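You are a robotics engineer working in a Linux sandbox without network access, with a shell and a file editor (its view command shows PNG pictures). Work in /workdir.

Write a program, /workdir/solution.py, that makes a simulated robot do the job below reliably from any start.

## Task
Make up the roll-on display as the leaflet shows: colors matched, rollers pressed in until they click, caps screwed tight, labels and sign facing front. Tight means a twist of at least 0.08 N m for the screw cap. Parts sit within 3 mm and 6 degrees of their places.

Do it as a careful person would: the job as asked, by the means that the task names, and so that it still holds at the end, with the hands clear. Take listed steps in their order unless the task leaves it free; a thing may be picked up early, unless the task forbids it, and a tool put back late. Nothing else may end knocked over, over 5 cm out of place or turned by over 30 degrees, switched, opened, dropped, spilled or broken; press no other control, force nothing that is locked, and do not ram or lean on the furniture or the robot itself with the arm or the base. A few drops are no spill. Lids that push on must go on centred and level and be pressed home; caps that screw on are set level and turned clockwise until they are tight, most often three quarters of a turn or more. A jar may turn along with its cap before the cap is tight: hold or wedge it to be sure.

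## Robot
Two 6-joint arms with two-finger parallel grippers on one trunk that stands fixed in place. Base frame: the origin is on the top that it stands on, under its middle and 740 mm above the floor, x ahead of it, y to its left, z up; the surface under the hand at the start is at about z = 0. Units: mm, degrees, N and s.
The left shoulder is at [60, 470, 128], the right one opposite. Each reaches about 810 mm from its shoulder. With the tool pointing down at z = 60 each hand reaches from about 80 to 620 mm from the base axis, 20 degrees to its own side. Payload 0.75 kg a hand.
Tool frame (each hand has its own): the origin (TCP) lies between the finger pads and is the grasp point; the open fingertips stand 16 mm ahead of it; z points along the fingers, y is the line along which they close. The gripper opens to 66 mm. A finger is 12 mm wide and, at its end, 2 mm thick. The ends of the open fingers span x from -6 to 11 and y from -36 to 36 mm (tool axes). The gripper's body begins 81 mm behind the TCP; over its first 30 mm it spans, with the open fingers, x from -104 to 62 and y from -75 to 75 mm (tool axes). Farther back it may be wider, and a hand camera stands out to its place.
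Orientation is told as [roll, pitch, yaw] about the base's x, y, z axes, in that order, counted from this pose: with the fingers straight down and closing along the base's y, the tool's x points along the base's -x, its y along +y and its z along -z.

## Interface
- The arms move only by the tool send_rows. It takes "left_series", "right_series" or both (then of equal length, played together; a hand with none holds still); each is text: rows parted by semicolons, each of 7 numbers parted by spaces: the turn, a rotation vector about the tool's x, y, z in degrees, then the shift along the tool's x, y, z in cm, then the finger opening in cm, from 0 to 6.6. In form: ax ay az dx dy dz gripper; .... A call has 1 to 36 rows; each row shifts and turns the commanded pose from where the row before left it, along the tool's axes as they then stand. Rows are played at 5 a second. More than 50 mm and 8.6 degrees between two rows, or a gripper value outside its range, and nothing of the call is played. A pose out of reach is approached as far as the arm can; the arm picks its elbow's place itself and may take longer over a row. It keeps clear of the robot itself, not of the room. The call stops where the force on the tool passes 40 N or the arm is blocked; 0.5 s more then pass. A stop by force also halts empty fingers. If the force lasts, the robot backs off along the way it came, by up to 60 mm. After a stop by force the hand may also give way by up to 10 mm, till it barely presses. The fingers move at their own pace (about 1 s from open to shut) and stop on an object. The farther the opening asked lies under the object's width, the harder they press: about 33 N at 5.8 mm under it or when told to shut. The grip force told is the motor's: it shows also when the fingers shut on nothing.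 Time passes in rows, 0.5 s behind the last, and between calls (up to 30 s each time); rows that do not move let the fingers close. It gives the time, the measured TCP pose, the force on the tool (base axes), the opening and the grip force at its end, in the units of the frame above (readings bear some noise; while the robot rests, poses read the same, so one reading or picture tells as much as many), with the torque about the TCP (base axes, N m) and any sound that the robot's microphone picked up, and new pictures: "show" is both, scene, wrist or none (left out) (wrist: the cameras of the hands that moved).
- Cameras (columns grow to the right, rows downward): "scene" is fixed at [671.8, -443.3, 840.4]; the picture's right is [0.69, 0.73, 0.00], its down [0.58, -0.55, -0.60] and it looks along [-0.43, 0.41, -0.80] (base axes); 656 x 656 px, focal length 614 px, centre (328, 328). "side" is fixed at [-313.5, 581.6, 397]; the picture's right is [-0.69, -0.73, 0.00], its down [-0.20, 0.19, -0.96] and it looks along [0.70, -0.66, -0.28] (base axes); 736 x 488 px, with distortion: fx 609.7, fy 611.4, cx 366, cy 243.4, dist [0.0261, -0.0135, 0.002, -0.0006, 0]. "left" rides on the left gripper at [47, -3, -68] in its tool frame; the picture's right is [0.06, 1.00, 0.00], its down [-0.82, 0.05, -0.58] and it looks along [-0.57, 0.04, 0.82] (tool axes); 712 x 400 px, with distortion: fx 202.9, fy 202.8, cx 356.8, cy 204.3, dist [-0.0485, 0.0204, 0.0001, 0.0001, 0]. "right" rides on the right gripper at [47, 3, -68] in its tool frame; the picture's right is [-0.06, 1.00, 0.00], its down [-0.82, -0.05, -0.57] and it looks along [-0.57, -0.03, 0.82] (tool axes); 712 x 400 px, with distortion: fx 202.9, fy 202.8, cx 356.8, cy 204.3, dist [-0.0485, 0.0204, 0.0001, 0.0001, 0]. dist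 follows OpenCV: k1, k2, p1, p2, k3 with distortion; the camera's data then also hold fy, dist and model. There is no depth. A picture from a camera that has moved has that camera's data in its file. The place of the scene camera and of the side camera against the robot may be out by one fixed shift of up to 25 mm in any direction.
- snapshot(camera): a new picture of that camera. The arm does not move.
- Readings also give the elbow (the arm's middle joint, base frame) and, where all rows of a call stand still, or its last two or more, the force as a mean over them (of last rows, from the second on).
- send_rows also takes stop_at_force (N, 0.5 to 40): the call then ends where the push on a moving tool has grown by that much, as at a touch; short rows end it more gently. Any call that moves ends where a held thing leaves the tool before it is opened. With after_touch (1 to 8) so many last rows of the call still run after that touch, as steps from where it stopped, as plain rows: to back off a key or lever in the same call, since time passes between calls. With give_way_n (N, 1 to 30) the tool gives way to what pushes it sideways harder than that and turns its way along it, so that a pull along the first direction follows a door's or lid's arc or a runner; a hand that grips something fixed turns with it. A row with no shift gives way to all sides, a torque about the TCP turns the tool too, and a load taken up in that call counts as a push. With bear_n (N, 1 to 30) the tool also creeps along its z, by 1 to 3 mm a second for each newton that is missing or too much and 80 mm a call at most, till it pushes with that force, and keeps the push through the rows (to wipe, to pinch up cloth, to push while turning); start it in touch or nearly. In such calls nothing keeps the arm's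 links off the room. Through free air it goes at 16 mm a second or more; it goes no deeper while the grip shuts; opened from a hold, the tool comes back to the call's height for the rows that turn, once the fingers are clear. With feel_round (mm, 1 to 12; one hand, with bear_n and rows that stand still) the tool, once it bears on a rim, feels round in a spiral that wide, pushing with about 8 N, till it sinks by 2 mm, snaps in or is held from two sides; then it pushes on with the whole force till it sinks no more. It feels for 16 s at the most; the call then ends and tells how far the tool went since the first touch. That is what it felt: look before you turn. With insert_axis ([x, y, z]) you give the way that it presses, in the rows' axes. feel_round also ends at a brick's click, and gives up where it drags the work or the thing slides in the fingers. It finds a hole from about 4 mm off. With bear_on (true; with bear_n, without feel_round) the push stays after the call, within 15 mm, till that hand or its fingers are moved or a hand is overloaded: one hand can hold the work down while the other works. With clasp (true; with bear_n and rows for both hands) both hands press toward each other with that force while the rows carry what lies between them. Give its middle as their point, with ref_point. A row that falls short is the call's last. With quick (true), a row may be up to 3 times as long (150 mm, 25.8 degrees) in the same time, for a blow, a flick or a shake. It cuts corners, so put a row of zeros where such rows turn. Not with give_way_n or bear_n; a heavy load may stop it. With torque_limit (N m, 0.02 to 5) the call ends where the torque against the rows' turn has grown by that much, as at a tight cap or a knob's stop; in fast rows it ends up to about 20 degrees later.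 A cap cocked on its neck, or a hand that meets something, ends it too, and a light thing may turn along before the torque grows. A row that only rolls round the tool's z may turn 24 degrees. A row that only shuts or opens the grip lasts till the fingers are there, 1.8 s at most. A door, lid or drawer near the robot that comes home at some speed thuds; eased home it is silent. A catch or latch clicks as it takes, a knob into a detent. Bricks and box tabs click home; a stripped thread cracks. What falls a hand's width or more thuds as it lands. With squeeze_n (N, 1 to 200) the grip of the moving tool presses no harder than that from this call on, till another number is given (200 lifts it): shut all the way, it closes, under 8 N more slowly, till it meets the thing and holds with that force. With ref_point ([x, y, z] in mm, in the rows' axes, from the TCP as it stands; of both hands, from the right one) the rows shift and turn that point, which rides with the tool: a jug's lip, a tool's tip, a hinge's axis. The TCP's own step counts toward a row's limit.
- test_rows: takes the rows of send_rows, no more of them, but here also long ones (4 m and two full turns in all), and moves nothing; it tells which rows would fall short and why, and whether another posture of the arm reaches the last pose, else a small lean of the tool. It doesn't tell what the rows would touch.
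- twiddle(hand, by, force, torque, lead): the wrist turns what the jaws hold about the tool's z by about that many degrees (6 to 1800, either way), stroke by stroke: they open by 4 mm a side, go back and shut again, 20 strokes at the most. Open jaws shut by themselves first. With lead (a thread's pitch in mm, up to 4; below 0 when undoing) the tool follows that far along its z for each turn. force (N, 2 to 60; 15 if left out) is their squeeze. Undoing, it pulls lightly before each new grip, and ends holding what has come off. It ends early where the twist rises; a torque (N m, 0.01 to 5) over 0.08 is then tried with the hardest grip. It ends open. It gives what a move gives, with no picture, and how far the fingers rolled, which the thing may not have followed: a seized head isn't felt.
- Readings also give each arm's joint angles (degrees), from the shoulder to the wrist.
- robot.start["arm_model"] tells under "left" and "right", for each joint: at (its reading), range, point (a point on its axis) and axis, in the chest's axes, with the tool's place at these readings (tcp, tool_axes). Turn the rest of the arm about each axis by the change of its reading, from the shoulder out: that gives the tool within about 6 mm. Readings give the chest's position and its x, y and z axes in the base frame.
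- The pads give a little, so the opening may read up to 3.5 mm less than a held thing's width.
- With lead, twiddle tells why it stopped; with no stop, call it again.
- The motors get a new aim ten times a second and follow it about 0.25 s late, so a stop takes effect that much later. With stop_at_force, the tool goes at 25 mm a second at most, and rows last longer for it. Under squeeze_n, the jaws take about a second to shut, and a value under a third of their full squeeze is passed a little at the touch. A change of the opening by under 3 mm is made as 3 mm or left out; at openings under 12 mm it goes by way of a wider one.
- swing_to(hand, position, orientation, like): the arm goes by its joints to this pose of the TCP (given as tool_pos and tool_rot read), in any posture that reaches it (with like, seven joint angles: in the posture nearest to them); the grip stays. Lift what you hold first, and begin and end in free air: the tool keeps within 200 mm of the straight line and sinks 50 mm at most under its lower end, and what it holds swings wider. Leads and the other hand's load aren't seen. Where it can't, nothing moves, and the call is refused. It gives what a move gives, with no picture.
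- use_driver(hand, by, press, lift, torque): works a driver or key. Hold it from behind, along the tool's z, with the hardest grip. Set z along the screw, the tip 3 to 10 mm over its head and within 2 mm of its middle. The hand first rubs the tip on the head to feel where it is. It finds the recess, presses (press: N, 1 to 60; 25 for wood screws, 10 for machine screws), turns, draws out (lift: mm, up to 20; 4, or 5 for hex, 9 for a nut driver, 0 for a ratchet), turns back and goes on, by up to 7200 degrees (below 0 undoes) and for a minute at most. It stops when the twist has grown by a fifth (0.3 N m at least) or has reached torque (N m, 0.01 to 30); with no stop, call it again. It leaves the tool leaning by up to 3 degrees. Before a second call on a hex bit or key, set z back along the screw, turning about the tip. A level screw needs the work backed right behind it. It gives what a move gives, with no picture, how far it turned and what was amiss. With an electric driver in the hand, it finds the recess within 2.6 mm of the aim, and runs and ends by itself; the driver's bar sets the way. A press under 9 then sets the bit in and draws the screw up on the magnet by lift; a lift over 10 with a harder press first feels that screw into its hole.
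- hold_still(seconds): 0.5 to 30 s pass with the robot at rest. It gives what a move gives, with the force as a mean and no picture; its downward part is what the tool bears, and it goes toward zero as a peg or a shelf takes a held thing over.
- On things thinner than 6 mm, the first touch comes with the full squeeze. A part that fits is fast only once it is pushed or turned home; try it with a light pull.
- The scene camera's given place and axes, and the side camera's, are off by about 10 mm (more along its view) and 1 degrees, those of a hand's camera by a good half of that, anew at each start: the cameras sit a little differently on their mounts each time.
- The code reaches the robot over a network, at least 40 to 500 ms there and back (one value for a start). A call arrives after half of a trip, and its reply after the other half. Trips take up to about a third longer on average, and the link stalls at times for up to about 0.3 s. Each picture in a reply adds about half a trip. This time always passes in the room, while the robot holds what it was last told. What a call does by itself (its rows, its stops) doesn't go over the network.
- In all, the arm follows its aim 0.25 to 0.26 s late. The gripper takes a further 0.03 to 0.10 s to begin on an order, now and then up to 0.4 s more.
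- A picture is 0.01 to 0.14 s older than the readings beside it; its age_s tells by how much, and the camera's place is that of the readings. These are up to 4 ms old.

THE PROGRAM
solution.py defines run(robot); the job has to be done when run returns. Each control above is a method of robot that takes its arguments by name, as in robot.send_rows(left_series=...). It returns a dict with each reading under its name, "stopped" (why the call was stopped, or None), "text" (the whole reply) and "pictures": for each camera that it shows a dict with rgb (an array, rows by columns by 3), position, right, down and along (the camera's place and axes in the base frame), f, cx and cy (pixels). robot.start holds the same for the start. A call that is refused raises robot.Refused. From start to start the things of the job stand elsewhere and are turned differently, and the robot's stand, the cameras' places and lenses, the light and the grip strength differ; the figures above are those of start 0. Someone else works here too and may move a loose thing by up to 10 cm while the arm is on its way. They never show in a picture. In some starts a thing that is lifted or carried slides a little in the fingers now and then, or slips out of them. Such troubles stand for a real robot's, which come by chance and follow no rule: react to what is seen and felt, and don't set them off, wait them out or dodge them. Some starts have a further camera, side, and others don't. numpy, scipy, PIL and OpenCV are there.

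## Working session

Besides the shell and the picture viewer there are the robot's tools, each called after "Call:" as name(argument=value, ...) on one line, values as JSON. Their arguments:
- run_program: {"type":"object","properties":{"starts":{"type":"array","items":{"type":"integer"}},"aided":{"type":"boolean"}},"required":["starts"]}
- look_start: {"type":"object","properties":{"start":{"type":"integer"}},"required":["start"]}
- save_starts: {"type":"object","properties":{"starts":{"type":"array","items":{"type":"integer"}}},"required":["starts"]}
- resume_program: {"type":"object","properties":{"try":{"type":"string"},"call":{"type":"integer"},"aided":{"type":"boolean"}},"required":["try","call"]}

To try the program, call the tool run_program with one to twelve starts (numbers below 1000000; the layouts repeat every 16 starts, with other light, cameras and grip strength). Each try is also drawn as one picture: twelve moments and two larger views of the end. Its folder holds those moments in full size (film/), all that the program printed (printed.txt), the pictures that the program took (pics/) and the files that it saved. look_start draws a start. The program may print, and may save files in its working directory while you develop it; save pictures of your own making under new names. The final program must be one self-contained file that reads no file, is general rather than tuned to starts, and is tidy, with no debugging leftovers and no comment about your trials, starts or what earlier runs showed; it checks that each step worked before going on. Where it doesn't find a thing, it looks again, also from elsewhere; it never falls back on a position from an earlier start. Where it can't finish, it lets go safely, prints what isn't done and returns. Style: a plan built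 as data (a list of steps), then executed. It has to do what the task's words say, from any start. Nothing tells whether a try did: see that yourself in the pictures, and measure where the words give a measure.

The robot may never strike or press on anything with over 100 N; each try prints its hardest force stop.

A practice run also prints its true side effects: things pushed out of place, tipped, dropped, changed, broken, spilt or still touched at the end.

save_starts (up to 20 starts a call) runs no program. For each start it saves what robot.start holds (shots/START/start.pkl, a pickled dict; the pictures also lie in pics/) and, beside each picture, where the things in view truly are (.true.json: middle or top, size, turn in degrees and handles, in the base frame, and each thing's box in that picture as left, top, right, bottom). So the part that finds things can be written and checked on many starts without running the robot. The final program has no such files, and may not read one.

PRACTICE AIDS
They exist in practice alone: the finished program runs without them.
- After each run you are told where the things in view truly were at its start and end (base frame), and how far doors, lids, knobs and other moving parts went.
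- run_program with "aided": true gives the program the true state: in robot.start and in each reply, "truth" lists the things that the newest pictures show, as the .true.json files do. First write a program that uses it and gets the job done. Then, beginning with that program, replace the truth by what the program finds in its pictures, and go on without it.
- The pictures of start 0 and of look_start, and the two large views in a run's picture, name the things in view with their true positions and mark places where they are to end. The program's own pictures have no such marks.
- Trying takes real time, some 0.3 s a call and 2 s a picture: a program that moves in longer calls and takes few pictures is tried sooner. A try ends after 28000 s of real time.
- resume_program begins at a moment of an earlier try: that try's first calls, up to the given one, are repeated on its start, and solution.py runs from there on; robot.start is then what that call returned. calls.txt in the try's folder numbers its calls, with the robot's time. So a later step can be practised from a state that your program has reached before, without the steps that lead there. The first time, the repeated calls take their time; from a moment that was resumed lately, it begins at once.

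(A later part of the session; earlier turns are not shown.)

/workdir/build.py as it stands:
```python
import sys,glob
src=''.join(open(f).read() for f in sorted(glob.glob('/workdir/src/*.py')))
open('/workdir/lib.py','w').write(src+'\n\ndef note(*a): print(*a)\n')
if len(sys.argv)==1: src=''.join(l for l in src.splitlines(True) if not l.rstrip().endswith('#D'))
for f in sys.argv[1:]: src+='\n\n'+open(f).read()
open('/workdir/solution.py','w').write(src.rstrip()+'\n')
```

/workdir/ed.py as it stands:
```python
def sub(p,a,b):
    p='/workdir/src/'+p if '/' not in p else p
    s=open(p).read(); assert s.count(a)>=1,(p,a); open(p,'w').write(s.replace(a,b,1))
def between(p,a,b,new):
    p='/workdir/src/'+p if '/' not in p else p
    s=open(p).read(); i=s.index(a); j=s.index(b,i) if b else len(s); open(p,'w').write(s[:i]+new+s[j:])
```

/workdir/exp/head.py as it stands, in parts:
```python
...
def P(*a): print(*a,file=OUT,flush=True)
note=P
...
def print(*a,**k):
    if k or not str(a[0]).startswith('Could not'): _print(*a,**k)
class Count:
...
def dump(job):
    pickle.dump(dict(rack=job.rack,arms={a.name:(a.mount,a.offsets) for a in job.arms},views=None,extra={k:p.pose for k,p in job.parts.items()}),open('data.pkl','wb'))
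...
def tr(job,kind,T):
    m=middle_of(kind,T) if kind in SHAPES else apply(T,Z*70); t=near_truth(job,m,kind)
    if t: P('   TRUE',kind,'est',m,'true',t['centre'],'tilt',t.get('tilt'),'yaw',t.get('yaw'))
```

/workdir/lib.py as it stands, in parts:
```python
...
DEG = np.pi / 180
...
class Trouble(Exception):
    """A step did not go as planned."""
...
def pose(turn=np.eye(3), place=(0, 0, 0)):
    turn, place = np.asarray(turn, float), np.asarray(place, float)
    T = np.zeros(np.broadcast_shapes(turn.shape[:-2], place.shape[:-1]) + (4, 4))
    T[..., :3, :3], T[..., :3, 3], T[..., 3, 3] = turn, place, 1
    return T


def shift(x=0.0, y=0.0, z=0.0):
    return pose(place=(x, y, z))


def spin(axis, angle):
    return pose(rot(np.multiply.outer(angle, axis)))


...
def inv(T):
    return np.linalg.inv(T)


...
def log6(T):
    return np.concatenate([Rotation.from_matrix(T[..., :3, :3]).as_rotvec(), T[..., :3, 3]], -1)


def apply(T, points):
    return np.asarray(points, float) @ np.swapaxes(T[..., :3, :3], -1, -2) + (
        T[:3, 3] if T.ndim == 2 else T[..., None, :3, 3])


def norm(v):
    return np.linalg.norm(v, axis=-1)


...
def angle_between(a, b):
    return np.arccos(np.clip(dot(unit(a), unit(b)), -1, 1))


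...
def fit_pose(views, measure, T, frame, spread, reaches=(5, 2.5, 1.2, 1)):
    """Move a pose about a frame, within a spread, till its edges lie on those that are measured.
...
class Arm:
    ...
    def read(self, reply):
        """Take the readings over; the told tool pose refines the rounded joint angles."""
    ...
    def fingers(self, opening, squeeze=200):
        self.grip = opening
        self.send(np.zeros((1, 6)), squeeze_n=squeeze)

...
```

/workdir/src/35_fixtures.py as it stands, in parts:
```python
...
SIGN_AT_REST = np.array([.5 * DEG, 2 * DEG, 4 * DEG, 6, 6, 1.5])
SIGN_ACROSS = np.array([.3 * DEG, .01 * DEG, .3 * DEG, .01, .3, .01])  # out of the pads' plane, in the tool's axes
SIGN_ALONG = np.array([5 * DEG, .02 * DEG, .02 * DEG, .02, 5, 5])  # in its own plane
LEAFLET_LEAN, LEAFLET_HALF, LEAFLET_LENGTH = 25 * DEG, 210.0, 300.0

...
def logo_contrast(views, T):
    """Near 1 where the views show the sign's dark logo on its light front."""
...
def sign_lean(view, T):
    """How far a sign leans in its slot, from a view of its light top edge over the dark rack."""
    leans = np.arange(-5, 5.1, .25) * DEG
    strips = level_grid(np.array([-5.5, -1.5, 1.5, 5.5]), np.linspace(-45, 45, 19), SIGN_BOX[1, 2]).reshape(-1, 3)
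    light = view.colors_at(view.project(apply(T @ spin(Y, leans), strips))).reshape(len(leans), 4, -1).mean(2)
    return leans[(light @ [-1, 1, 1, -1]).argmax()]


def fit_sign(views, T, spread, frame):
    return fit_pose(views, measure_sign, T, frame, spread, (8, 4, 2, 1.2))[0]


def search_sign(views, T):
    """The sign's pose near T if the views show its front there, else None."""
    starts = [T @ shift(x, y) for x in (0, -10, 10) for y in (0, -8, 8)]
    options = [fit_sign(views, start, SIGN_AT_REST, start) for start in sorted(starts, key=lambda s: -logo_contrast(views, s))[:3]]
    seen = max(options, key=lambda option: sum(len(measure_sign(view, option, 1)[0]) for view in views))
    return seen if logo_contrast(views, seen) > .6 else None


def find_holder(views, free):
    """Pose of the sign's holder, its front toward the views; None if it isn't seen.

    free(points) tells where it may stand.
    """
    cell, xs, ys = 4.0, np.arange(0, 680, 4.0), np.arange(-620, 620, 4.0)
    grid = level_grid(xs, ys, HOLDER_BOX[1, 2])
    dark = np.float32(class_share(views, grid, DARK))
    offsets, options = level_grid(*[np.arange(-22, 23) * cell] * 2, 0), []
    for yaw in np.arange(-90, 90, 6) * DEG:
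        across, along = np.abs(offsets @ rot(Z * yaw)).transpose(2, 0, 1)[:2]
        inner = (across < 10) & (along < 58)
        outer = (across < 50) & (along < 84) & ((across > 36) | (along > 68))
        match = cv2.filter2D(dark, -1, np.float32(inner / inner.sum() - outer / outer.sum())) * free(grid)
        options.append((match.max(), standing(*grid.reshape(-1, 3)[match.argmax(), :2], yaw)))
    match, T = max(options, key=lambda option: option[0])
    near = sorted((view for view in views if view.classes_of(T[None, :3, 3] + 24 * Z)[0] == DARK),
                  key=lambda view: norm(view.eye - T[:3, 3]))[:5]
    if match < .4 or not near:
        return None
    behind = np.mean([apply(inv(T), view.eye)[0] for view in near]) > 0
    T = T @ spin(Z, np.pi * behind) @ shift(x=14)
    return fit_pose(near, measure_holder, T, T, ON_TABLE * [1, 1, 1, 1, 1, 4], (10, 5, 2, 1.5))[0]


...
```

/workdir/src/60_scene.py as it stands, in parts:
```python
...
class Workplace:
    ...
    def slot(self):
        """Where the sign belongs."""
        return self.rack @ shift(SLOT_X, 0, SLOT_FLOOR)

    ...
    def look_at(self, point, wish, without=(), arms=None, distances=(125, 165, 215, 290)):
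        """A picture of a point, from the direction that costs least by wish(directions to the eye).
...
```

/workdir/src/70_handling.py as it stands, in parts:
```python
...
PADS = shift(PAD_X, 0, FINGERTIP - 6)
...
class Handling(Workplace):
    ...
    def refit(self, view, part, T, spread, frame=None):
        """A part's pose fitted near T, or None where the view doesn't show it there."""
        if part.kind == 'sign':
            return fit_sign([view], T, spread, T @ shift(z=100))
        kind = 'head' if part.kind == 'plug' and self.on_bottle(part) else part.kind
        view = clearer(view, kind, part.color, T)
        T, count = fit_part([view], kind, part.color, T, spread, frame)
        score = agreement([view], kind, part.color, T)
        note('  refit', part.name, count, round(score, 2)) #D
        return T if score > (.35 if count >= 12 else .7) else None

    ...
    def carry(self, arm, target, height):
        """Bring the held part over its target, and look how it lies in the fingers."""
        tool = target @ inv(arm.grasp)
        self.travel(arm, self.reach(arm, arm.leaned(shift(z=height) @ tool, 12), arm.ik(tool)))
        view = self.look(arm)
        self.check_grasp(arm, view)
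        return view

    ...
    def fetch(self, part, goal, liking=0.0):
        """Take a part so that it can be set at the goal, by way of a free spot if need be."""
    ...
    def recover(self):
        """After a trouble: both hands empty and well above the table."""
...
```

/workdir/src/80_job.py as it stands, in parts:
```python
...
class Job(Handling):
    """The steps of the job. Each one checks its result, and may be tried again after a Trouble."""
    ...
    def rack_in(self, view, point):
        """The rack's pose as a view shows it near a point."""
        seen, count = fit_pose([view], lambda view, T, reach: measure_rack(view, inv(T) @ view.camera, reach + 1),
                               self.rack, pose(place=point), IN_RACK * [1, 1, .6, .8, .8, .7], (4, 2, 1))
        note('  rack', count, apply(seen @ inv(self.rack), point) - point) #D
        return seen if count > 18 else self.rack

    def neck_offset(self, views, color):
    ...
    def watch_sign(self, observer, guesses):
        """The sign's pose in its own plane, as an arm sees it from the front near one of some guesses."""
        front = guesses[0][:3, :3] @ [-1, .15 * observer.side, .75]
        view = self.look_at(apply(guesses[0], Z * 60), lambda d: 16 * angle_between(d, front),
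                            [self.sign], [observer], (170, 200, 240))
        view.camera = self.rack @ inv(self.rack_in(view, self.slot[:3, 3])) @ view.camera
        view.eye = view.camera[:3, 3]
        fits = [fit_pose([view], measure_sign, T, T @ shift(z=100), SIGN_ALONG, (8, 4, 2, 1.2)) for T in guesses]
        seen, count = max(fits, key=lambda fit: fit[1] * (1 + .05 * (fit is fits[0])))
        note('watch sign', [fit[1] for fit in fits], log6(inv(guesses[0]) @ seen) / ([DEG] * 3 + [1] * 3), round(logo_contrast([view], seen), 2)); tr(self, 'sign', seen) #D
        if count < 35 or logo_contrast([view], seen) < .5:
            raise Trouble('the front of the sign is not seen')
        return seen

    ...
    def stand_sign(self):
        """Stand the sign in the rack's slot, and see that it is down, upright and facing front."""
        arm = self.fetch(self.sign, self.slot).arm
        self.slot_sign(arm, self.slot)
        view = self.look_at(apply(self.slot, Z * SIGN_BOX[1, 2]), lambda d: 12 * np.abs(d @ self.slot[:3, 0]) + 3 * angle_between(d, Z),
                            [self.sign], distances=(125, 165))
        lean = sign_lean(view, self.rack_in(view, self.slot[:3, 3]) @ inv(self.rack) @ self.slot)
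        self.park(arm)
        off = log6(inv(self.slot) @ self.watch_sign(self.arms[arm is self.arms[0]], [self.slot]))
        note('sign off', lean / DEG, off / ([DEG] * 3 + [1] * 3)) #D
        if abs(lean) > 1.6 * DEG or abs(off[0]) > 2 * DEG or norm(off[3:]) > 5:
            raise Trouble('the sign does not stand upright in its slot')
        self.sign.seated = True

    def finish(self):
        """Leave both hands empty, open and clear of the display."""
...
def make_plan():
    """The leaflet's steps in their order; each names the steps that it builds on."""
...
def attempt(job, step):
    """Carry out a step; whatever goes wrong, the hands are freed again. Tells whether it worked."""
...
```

View /workdir/v/m1.png

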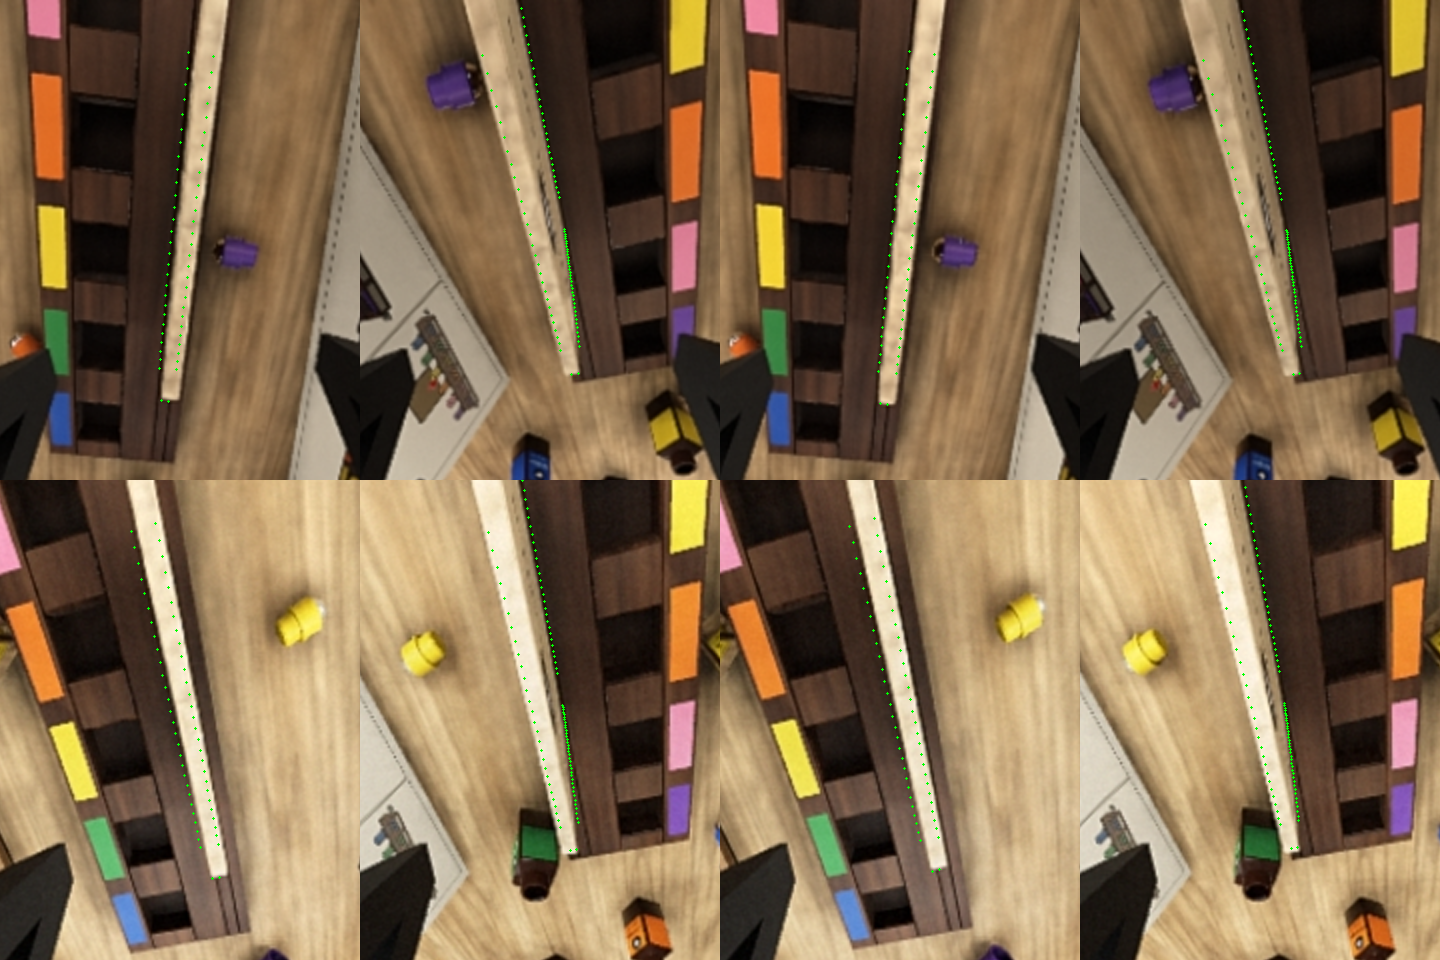

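```bash
cd /workdir; cat > t11.py <<'E'
import re,glob,numpy as np
R=[]
for f in glob.glob('runs/03[234]*/out.txt'):
    for m in re.finditer(r'^  rack (\d+) \[(.*?)\]',open(f).read(),re.M):
        v=np.array(m[2].split(),float)
        if int(m[1])>18: R.append((np.linalg.norm(v[:2]),int(m[1]),f[5:-8],v))
n=np.array([r[0] for r in R]); print(len(n),np.percentile(n,[50,80,90,95,99]))
for r in sorted(R,key=lambda r:-r[0])[:14]: print(r)
E
python3 t11.py
```

```text
300 [0.50990195 1.28062485 1.71259835 2.30997149 3.47206618]
(np.float64(5.239274758971894), 19, '033_start9', array([-1.2, -5.1,  0.7]))
(np.float64(4.504442251822083), 33, '034_start6', array([-4.5, -0.2,  0.2]))
(np.float64(3.5468295701936396), 20, '033_start9', array([-2.3,  2.7,  0.7]))
(np.float64(3.471310991541956), 22, '033_start6', array([-0.7,  3.4,  0.1]))
(np.float64(3.0066592756745814), 44, '033_start11', array([0.2, 3. , 1.1]))
(np.float64(2.9068883707497264), 26, '032_start0', array([-0.2, -2.9,  0.1]))
(np.float64(2.9017236257093817), 45, '032_start11', array([0.1, 2.9, 1. ]))
(np.float64(2.6019223662515376), 36, '033_start13', array([0.1, 2.6, 0.9]))
(np.float64(2.5298221281347035), 22, '033_start6', array([-0.8,  2.4, -0.2]))
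(np.float64(2.5179356624028344), 28, '033_start1', array([-0.3, -2.5, -0.6]))
(np.float64(2.5019992006393608), 29, '032_start2', array([-0.1,  2.5,  0.1]))
(np.float64(2.4041630560342613), 24, '033_start10', array([-0.7,  2.3,  0. ]))
(np.float64(2.4041630560342613), 19, '033_start10', array([-0.7,  2.3,  0.2]))
(np.float64(2.3853720883753127), 22, '033_start4', array([-1.3, -2. ,  0.2]))
```

```bash
cd /workdir; cat > p1.py <<'E'
from ed import *
sub('80_job.py',"        return seen if count > 18 else self.rack\n","        return seen if count > 18 and norm(apply(seen @ inv(self.rack), point) - point) < 3.2 else self.rack\n")
sub('80_job.py',"        lean = sign_lean(view, self.rack_in(view, self.slot[:3, 3]) @ inv(self.rack) @ self.slot)\n","        lean = sign_lean(view, self.slot)\n")
sub('70_handling.py',"""            return fit_sign([view], T, spread, T @ shift(z=100))
""","""            T, count = fit_pose([view], measure_sign, T, T, SIGN_EDGE_ON, (4, 2, 1.2))
            note('  refit sign', count) #D
            return T if count >= 12 else None
""")
between('35_fixtures.py','SIGN_ACROSS =','LEAFLET_LEAN,','''SIGN_EDGE_ON = np.array([.02 * DEG, 1 * DEG, 1 * DEG, 1.5, .02, .02])
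SIGN_FACE_ON = np.array([5 * DEG, .02 * DEG, .02 * DEG, .02, 5, 5])
SIGN_IN_HAND = np.array([.3 * DEG, .01 * DEG, .3 * DEG, .01, .3, .01])
''')
sub('70_handling.py','SIGN_ACROSS','SIGN_IN_HAND'); sub('80_job.py','SIGN_ALONG','SIGN_FACE_ON')
between('35_fixtures.py','def fit_sign(','def find_holder','''def search_sign(views, T):
    """The sign's pose near T if the views show its front there, else None."""
    starts = sorted((T @ shift(x, y) for x in (0, -10, 10) for y in (0, -8, 8)), key=lambda s: -logo_contrast(views, s))
    fits = [fit_pose(views, measure_sign, start, start, SIGN_AT_REST, (8, 4, 2, 1.2)) for start in starts[:3]]
    seen = max(fits, key=lambda fit: fit[1])[0]
    return seen if logo_contrast(views, seen) > .6 else None


''')
sub('80_job.py',"note('watch sign', [fit[1] for fit in fits],","note('watch sign', count,")
E
python3 p1.py; grep -n "fit_sign" src/*.py
cat > exp/sg.py <<'E'
def run(robot):
    job=Job(Count(robot)); plan=make_plan()
    assert attempt(job,plan[0])
    for k in range(2):
        arm=job.fetch(job.sign,job.slot).arm; job.carry(arm,job.slot,60); job.recover(); P('RESULT back',[a.held for a in job.arms]); tr(job,'sign',job.sign.pose)
    for k in range(2):
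        job.sign.seated=False
        ok=attempt(job,plan[-1]); P('RESULT',ok); tr(job,'sign',job.sign.pose)
    job.finish(); dump(job)
E
python3 build.py exp/head.py exp/sg.py; python3 -c "import solution"
```

```text
(no output)
```

Call:
run_program(starts=[5,14,2], aided=true)

```text
start 5: the program ran to its end; ended at 349 s after 223 calls; force stops 0; side effects: none; picture: runs/035_start5/film.png
truly, at the start (base frame, mm): lavender oil bottle middle [204.0, 78.0, 38.0], turned -11.0 degrees; rose oil bottle middle [203.0, 228.0, 38.0], turned 74.0 degrees; orange oil bottle middle [428.0, 121.0, 38.0], turned -172.0 degrees; lemon oil bottle middle [492.0, 171.0, 38.0], turned -51.0 degrees; mint oil bottle middle [408.0, 229.0, 38.0], turned -115.0 degrees; juniper oil bottle middle [188.0, 171.0, 38.0], turned -7.0 degrees; wooden sign middle [442.0, -399.0, 76.0], turned -115.0 degrees; roller plug middle [296.0, 245.0, 9.0], turned 155.0 degrees; screw cap middle [232.0, -387.0, 17.0], turned -84.0 degrees; roller plug middle [495.0, -227.0, 9.0], turned -176.0 degrees; screw cap middle [196.0, -439.0, 14.0], turned -72.0 degrees; roller plug middle [326.0, -193.0, 9.0], turned -47.0 degrees; screw cap middle [205.0, -267.0, 17.0], turned -72.0 degrees; roller plug middle [334.0, 91.0, 9.0], turned 164.0 degrees; screw cap middle [373.0, -499.0, 17.0], turned -84.0 degrees; roller plug middle [159.0, -316.0, 9.0], turned 152.0 degrees
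truly, at the end (base frame, mm): lavender oil bottle middle [204.0, 78.0, 38.0], turned -11.0 degrees; rose oil bottle middle [203.0, 228.0, 38.0], turned 74.0 degrees; orange oil bottle middle [428.0, 121.0, 38.0], turned -172.0 degrees; lemon oil bottle middle [492.0, 171.0, 38.0], turned -51.0 degrees; mint oil bottle middle [408.0, 229.0, 38.0], turned -115.0 degrees; juniper oil bottle middle [188.0, 171.0, 38.0], turned -7.0 degrees; wooden sign middle [382.0, -360.0, 32.0], turned -116.0 degrees; roller plug middle [296.0, 245.0, 9.0], turned 155.0 degrees; screw cap middle [232.0, -387.0, 17.0], turned -84.0 degrees; roller plug middle [495.0, -227.0, 9.0], turned -176.0 degrees; screw cap middle [196.0, -439.0, 14.0], turned -72.0 degrees; roller plug middle [326.0, -193.0, 9.0], turned -47.0 degrees; screw cap middle [205.0, -267.0, 17.0], turned -72.0 degrees; roller plug middle [334.0, 91.0, 9.0], turned 164.0 degrees; screw cap middle [373.0, -499.0, 17.0], turned -84.0 degrees; roller plug middle [159.0, -316.0, 9.0], turned 152.0 degrees

start 14: the program ran to its end; ended at 353 s after 229 calls; force stops 0; side effects: none; picture: runs/035_start14/film.png
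truly, at the start (base frame, mm): lavender oil bottle middle [326.0, 238.0, 38.0], turned 74.0 degrees; rose oil bottle middle [311.0, 326.0, 38.0], turned -36.0 degrees; orange oil bottle middle [392.0, 230.0, 38.0], turned 75.0 degrees; lemon oil bottle middle [524.0, 177.0, 38.0], turned 34.0 degrees; mint oil bottle middle [524.0, 362.0, 38.0], turned 32.0 degrees; juniper oil bottle middle [501.0, 57.0, 38.0], turned -33.0 degrees; wooden sign middle [514.0, -385.0, 76.0], turned -101.0 degrees; roller plug middle [441.0, -273.0, 9.0], turned -74.0 degrees; screw cap middle [433.0, -407.0, 17.0], turned -88.0 degrees; roller plug middle [165.0, -137.0, 9.0], turned 148.0 degrees; screw cap middle [220.0, -450.0, 14.0], turned -145.0 degrees; roller plug middle [479.0, -32.0, 9.0], turned 89.0 degrees; screw cap middle [382.0, -391.0, 14.0], turned 153.0 degrees; roller plug middle [329.0, 4.0, 9.0], turned 19.0 degrees; screw cap middle [422.0, -520.0, 17.0], turned -118.0 degrees; roller plug middle [476.0, -90.0, 9.0], turned -43.0 degrees
truly, at the end (base frame, mm): lavender oil bottle middle [326.0, 238.0, 38.0], turned 74.0 degrees; rose oil bottle middle [311.0, 326.0, 38.0], turned -36.0 degrees; orange oil bottle middle [392.0, 230.0, 38.0], turned 75.0 degrees; lemon oil bottle middle [524.0, 177.0, 38.0], turned 34.0 degrees; mint oil bottle middle [524.0, 362.0, 38.0], turned 32.0 degrees; juniper oil bottle middle [501.0, 57.0, 38.0], turned -33.0 degrees; wooden sign middle [515.0, -377.0, 76.0], turned -102.0 degrees; roller plug middle [441.0, -273.0, 9.0], turned -74.0 degrees; screw cap middle [433.0, -407.0, 17.0], turned -88.0 degrees; roller plug middle [165.0, -137.0, 9.0], turned 148.0 degrees; screw cap middle [220.0, -450.0, 14.0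], turned -145.0 degrees; roller plug middle [479.0, -32.0, 9.0], turned 89.0 degrees; screw cap middle [382.0, -391.0, 14.0], turned 153.0 degrees; roller plug middle [329.0, 4.0, 9.0], turned 19.0 degrees; screw cap middle [422.0, -520.0, 17.0], turned -118.0 degrees; roller plug middle [476.0, -90.0, 9.0], turned -43.0 degrees

start 2: the program ran to its end; ended at 351 s after 226 calls; force stops 0; side effects: none; picture: runs/035_start2/film.png
truly, at the start (base frame, mm): lavender oil bottle middle [283.0, 273.0, 38.0], turned 107.0 degrees; rose oil bottle middle [96.0, 13.0, 38.0], turned -15.0 degrees; orange oil bottle middle [453.0, 391.0, 38.0], turned -5.0 degrees; lemon oil bottle middle [204.0, 216.0, 38.0], turned 102.0 degrees; mint oil bottle middle [220.0, 340.0, 38.0], turned 48.0 degrees; juniper oil bottle middle [245.0, 401.0, 38.0], turned -84.0 degrees; wooden sign middle [423.0, -364.0, 76.0], turned -79.0 degrees; roller plug middle [112.0, -96.0, 9.0], turned -37.0 degrees; screw cap middle [340.0, -379.0, 17.0], turned -97.0 degrees; roller plug middle [383.0, -468.0, 9.0], turned -34.0 degrees; screw cap middle [220.0, -452.0, 17.0], turned -99.0 degrees; roller plug middle [443.0, -32.0, 9.0], turned -41.0 degrees; screw cap middle [112.0, -241.0, 17.0], turned -100.0 degrees; roller plug middle [425.0, 212.0, 9.0], turned 154.0 degrees; screw cap middle [271.0, -467.0, 17.0], turned -67.0 degrees; roller plug middle [160.0, -56.0, 9.0], turned 105.0 degrees
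truly, at the end (base frame, mm): lavender oil bottle middle [283.0, 273.0, 38.0], turned 107.0 degrees; rose oil bottle middle [96.0, 13.0, 38.0], turned -15.0 degrees; orange oil bottle middle [453.0, 391.0, 38.0], turned -5.0 degrees; lemon oil bottle middle [204.0, 216.0, 38.0], turned 102.0 degrees; mint oil bottle middle [220.0, 340.0, 38.0], turned 48.0 degrees; juniper oil bottle middle [245.0, 401.0, 38.0], turned -84.0 degrees; wooden sign middle [420.0, -355.0, 76.0], turned -77.0 degrees; roller plug middle [112.0, -96.0, 9.0], turned -37.0 degrees; screw cap middle [340.0, -379.0, 17.0], turned -97.0 degrees; roller plug middle [383.0, -468.0, 9.0], turned -34.0 degrees; screw cap middle [220.0, -452.0, 17.0], turned -99.0 degrees; roller plug middle [443.0, -32.0, 9.0], turned -41.0 degrees; screw cap middle [112.0, -241.0, 17.0], turned -100.0 degrees; roller plug middle [425.0, 212.0, 9.0], turned 154.0 degrees; screw cap middle [271.0, -467.0, 17.0], turned -67.0 degrees; roller plug middle [160.0, -56.0, 9.0], turned 105.0 degrees
```

```bash
cd /workdir; for s in 5 14 2; do echo "== $s"; grep 'RESULT\|MISSED\|TROUBLE\|sign off\|watch sign\|   !\|refit sign\|Error' runs/035_start$s/out.txt | cut -c1-120 | tr '\n' '|' | sed 's/  */ /g; s/RESULT[^|]*|/&\n/g'; done
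```

```text
== 5
 refit sign 110| refit sign 107|TROUBLE in recovery there is no place to look from|TROUBLE in recovery there is no place to look from|TROUBLE in recovery there is no place to look from|RESULT back [None, <<run_path>.Part object at 0x7fd8c999f070>]|
 refit sign 114| refit sign 105|TROUBLE in recovery there is no place to look from|TROUBLE in recovery there is no place to look from|TROUBLE in recovery there is no place to look from|RESULT back [None, <<run_path>.Part object at 0x7fd8c999f070>]|
TROUBLE stand the sign in its slot | a hand is not free|TROUBLE in recovery there is no place to look from|TROUBLE in recovery there is no place to look from|TROUBLE in recovery there is no place to look from|RESULT False|
TROUBLE stand the sign in its slot | a hand is not free|TROUBLE in recovery there is no place to look from|TROUBLE in recovery there is no place to look from|TROUBLE in recovery there is no place to look from|RESULT False|
TROUBLE in recovery there is no place to look from|TROUBLE in recovery there is no place to look from|TROUBLE in recovery there is no place to look from|== 14
 refit sign 93| refit sign 111|TROUBLE in recovery there is no place to look from|TROUBLE in recovery there is no place to look from|TROUBLE in recovery there is no place to look from|RESULT back [None, <<run_path>.Part object at 0x7f95449b3070>]|
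 refit sign 85| refit sign 110|TROUBLE in recovery there is no place to look from|TROUBLE in recovery there is no place to look from|TROUBLE in recovery there is no place to look from|RESULT back [None, <<run_path>.Part object at 0x7f95449b3070>]|
TROUBLE stand the sign in its slot | a hand is not free|TROUBLE in recovery there is no place to look from|TROUBLE in recovery there is no place to look from|TROUBLE in recovery there is no place to look from|RESULT False|
TROUBLE stand the sign in its slot | a hand is not free|TROUBLE in recovery there is no place to look from|TROUBLE in recovery there is no place to look from|TROUBLE in recovery there is no place to look from|RESULT False|
TROUBLE in recovery there is no place to look from|TROUBLE in recovery there is no place to look from|TROUBLE in recovery there is no place to look from|== 2
 refit sign 64| refit sign 63|TROUBLE in recovery there is no place to look from|TROUBLE in recovery there is no place to look from|TROUBLE in recovery there is no place to look from|RESULT back [None, <<run_path>.Part object at 0x7fc242cdb070>]|
 refit sign 55| refit sign 63|TROUBLE in recovery there is no place to look from|TROUBLE in recovery there is no place to look from|TROUBLE in recovery there is no place to look from|RESULT back [None, <<run_path>.Part object at 0x7fc242cdb070>]|
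TROUBLE stand the sign in its slot | a hand is not free|TROUBLE in recovery there is no place to look from|TROUBLE in recovery there is no place to look from|TROUBLE in recovery there is no place to look from|RESULT False|
TROUBLE stand the sign in its slot | a hand is not free|TROUBLE in recovery there is no place to look from|TROUBLE in recovery there is no place to look from|TROUBLE in recovery there is no place to look from|RESULT False|
TROUBLE in recovery there is no place to look from|TROUBLE in recovery there is no place to look from|TROUBLE in recovery there is no place to look from|
```

```bash
cd /workdir; cat > p1.py <<'E'
from ed import *
between('80_job.py','    def watch_sign','    def slot_sign','''    def watch_sign(self, observer, guesses):
        """The sign's pose in its own plane, as an arm sees it from the front near some guesses; else None."""
        front = guesses[0][:3, :3] @ [-1, .15 * observer.side, .75]
        for _ in range(3):
            view = self.look_at(apply(guesses[0], Z * 60), lambda d: 16 * angle_between(d, front),
                                [self.sign], [observer], (170, 200, 240))
            view.camera = self.rack @ inv(self.rack_in(view, self.slot[:3, 3])) @ view.camera
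            view.eye = view.camera[:3, 3]
            fits = [fit_pose([view], measure_sign, T, T @ shift(z=100), SIGN_FACE_ON, (8, 4, 2, 1.2)) for T in guesses]
            seen, count = max(fits, key=lambda fit: fit[1] * (1 + .05 * (fit is fits[0])))
            note('watch sign', count, log6(inv(guesses[0]) @ seen) / ([DEG] * 3 + [1] * 3), round(logo_contrast([view], seen), 2)); tr(self, 'sign', seen) #D
            if count > 35 and logo_contrast([view], seen) > .5:
                return seen
        return None

    def watch_held_sign(self, arm):
        """Measure with the other hand's camera, if that can see it, how the sign hangs in the fingers."""
        T = arm.tool @ arm.grasp
        pads = pose(T[:3, :3], (arm.tool @ PADS)[:3, 3])
        guesses = [pads @ spin(X, turn * DEG) @ shift(z=-slide) @ inv(pads) @ T
                   for slide in (0, 7, 14) for turn in (0, -5, 5, -10, 10, -16, 16)]
        with contextlib.suppress(NoWay):
            seen = self.watch_sign(self.arms[arm is self.arms[0]], guesses)
            arm.grasp = arm.grasp if seen is None else inv(arm.tool) @ seen

''')
between('80_job.py',"        off = log6(inv(self.slot) @ self.watch_sign","        note('sign off'","""        seen = self.watch_sign(self.arms[arm is self.arms[0]], [self.slot])
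        if seen is None:
            raise Trouble('the front of the sign is not seen at the slot')
        off = log6(inv(self.slot) @ seen)
""")
E
python3 p1.py; python3 build.py exp/head.py exp/sg.py; python3 -c "import solution"
```

```text
(no output)
```

Call:
run_program(starts=[5,14], aided=true)

```text
start 5: the program ran to its end; ended at 463 s after 255 calls; force stops 0; side effects: none; picture: runs/036_start5/film.png
truly, at the start (base frame, mm): lavender oil bottle middle [204.0, 78.0, 38.0], turned -11.0 degrees; rose oil bottle middle [203.0, 228.0, 38.0], turned 74.0 degrees; orange oil bottle middle [428.0, 121.0, 38.0], turned -172.0 degrees; lemon oil bottle middle [492.0, 171.0, 38.0], turned -51.0 degrees; mint oil bottle middle [408.0, 229.0, 38.0], turned -115.0 degrees; juniper oil bottle middle [188.0, 171.0, 38.0], turned -7.0 degrees; wooden sign middle [442.0, -399.0, 76.0], turned -115.0 degrees; roller plug middle [296.0, 245.0, 9.0], turned 155.0 degrees; screw cap middle [232.0, -387.0, 17.0], turned -84.0 degrees; roller plug middle [495.0, -227.0, 9.0], turned -176.0 degrees; screw cap middle [196.0, -439.0, 14.0], turned -72.0 degrees; roller plug middle [326.0, -193.0, 9.0], turned -47.0 degrees; screw cap middle [205.0, -267.0, 17.0], turned -72.0 degrees; roller plug middle [334.0, 91.0, 9.0], turned 164.0 degrees; screw cap middle [373.0, -499.0, 17.0], turned -84.0 degrees; roller plug middle [159.0, -316.0, 9.0], turned 152.0 degrees
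truly, at the end (base frame, mm): lavender oil bottle middle [204.0, 78.0, 38.0], turned -11.0 degrees; rose oil bottle middle [203.0, 228.0, 38.0], turned 74.0 degrees; orange oil bottle middle [428.0, 121.0, 38.0], turned -172.0 degrees; lemon oil bottle middle [492.0, 171.0, 38.0], turned -51.0 degrees; mint oil bottle middle [408.0, 229.0, 38.0], turned -115.0 degrees; juniper oil bottle middle [188.0, 171.0, 38.0], turned -7.0 degrees; wooden sign middle [445.0, -81.0, 78.0], turned -90.0 degrees; roller plug middle [296.0, 245.0, 9.0], turned 155.0 degrees; screw cap middle [232.0, -387.0, 17.0], turned -84.0 degrees; roller plug middle [495.0, -227.0, 9.0], turned -176.0 degrees; screw cap middle [196.0, -439.0, 14.0], turned -72.0 degrees; roller plug middle [326.0, -193.0, 9.0], turned -47.0 degrees; screw cap middle [205.0, -267.0, 17.0], turned -72.0 degrees; roller plug middle [334.0, 91.0, 9.0], turned 164.0 degrees; screw cap middle [373.0, -499.0, 17.0], turned -84.0 degrees; roller plug middle [159.0, -316.0, 9.0], turned 152.0 degrees

start 14: the program ran to its end; ended at 501 s after 299 calls; force stops 0; side effects: none; picture: runs/036_start14/film.png
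truly, at the start (base frame, mm): lavender oil bottle middle [326.0, 238.0, 38.0], turned 74.0 degrees; rose oil bottle middle [311.0, 326.0, 38.0], turned -36.0 degrees; orange oil bottle middle [392.0, 230.0, 38.0], turned 75.0 degrees; lemon oil bottle middle [524.0, 177.0, 38.0], turned 34.0 degrees; mint oil bottle middle [524.0, 362.0, 38.0], turned 32.0 degrees; juniper oil bottle middle [501.0, 57.0, 38.0], turned -33.0 degrees; wooden sign middle [514.0, -385.0, 76.0], turned -101.0 degrees; roller plug middle [441.0, -273.0, 9.0], turned -74.0 degrees; screw cap middle [433.0, -407.0, 17.0], turned -88.0 degrees; roller plug middle [165.0, -137.0, 9.0], turned 148.0 degrees; screw cap middle [220.0, -450.0, 14.0], turned -145.0 degrees; roller plug middle [479.0, -32.0, 9.0], turned 89.0 degrees; screw cap middle [382.0, -391.0, 14.0], turned 153.0 degrees; roller plug middle [329.0, 4.0, 9.0], turned 19.0 degrees; screw cap middle [422.0, -520.0, 17.0], turned -118.0 degrees; roller plug middle [476.0, -90.0, 9.0], turned -43.0 degrees
truly, at the end (base frame, mm): lavender oil bottle middle [326.0, 238.0, 38.0], turned 74.0 degrees; rose oil bottle middle [311.0, 326.0, 38.0], turned -36.0 degrees; orange oil bottle middle [392.0, 230.0, 38.0], turned 75.0 degrees; lemon oil bottle middle [524.0, 177.0, 38.0], turned 34.0 degrees; mint oil bottle middle [524.0, 362.0, 38.0], turned 32.0 degrees; juniper oil bottle middle [501.0, 57.0, 38.0], turned -33.0 degrees; wooden sign middle [445.0, -79.0, 78.0], turned -90.0 degrees; roller plug middle [441.0, -273.0, 9.0], turned -74.0 degrees; screw cap middle [433.0, -407.0, 17.0], turned -88.0 degrees; roller plug middle [165.0, -137.0, 9.0], turned 148.0 degrees; screw cap middle [220.0, -450.0, 14.0],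 turned -145.0 degrees; roller plug middle [483.0, -32.0, 9.0], turned 12.0 degrees; screw cap middle [382.0, -391.0, 14.0], turned 153.0 degrees; roller plug middle [329.0, 4.0, 9.0], turned 19.0 degrees; screw cap middle [422.0, -520.0, 17.0], turned -118.0 degrees; roller plug middle [476.0, -90.0, 9.0], turned -43.0 degrees
```

```bash
cd /workdir; for s in 5 14; do echo "== $s"; grep 'RESULT\|MISSED\|TROUBLE\|sign off\|watch sign\|   !\|refit sign\|Error\|^sign' runs/036_start$s/out.txt | cut -c1-120 | tr '\n' '|' | sed 's/  */ /g; s/RESULT[^|]*|/&\n/g'; done
```

```text
== 5
sign [-0.5 -0.2 0.3 -0.6 -1.5 0. ]| refit sign 104| refit sign 104|RESULT back [None, None]|
sign [-0.3 0.1 -0.4 -0.7 -1. 0. ]| refit sign 102| refit sign 104|RESULT back [None, None]|
sign [-0.5 0.2 -0.3 0.1 -1.8 0.3]| refit sign 106| refit sign 97|watch sign 127 [-0.2 0. 0. -0. -1. -2.2] 1.0|watch sign 84 [ 0.1 -0. 0. 0. 0.7 0.1] 1.0|sign off 0.25 [ 0.1 -0. 0. 0. 0.7 0.1]|RESULT True|
sign [-0.4 -0.3 0.8 2.5 -0.6 -0.9]| refit sign 109| refit sign 103|watch sign 138 [ 0.5 0. 0. -0. -0.5 -3.2] 1.0|watch sign 112 [-0.1 -0. 0. 0. -1.1 0.1] 1.0|sign off 0.5 [-0.1 -0. 0. 0. -1.1 0.1]|RESULT True|
== 14
sign [-0.2 -0.2 -0.3 1.4 0.3 1.5]| refit sign 94| refit sign 108| MISSED the hole sign|TROUBLE in recovery the sign does not go down into the slot|RESULT back [None, None]|
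sign [-0.3 0.3 -0.1 2.1 -6.1 1.2]| refit sign 92| refit sign 107| MISSED the hole sign|RESULT back [None, None]|
sign [-0.4 0.3 -0.6 2.1 -7.5 1. ]| refit sign 90| refit sign 104|watch sign 124 [-0.6 0. 0. -0. -1.5 -0.2] 1.0|watch sign 84 [-0. -0. 0. 0. 0.3 -0.3] 1.0|sign off 0.0 [-0. -0. 0. 0. 0.3 -0.3]|RESULT True|
sign [ 0. 0.1 -0.5 -0.9 -0. 0.2]| refit sign 65| refit sign 79|watch sign 120 [-0.4 0. 0. -0. 0.5 -2.1] 1.0|watch sign 117 [-0.1 -0. 0. 0. 1. -0. ] 1.0|sign off 0.25 [-0.1 -0. 0. 0. 1. -0. ]|RESULT True|
```

```bash
cd /workdir; python3 build.py exp/head.py; python3 -c "import solution"; rm -rf src_037; cp -r src src_037
```

```text
(no output)
```

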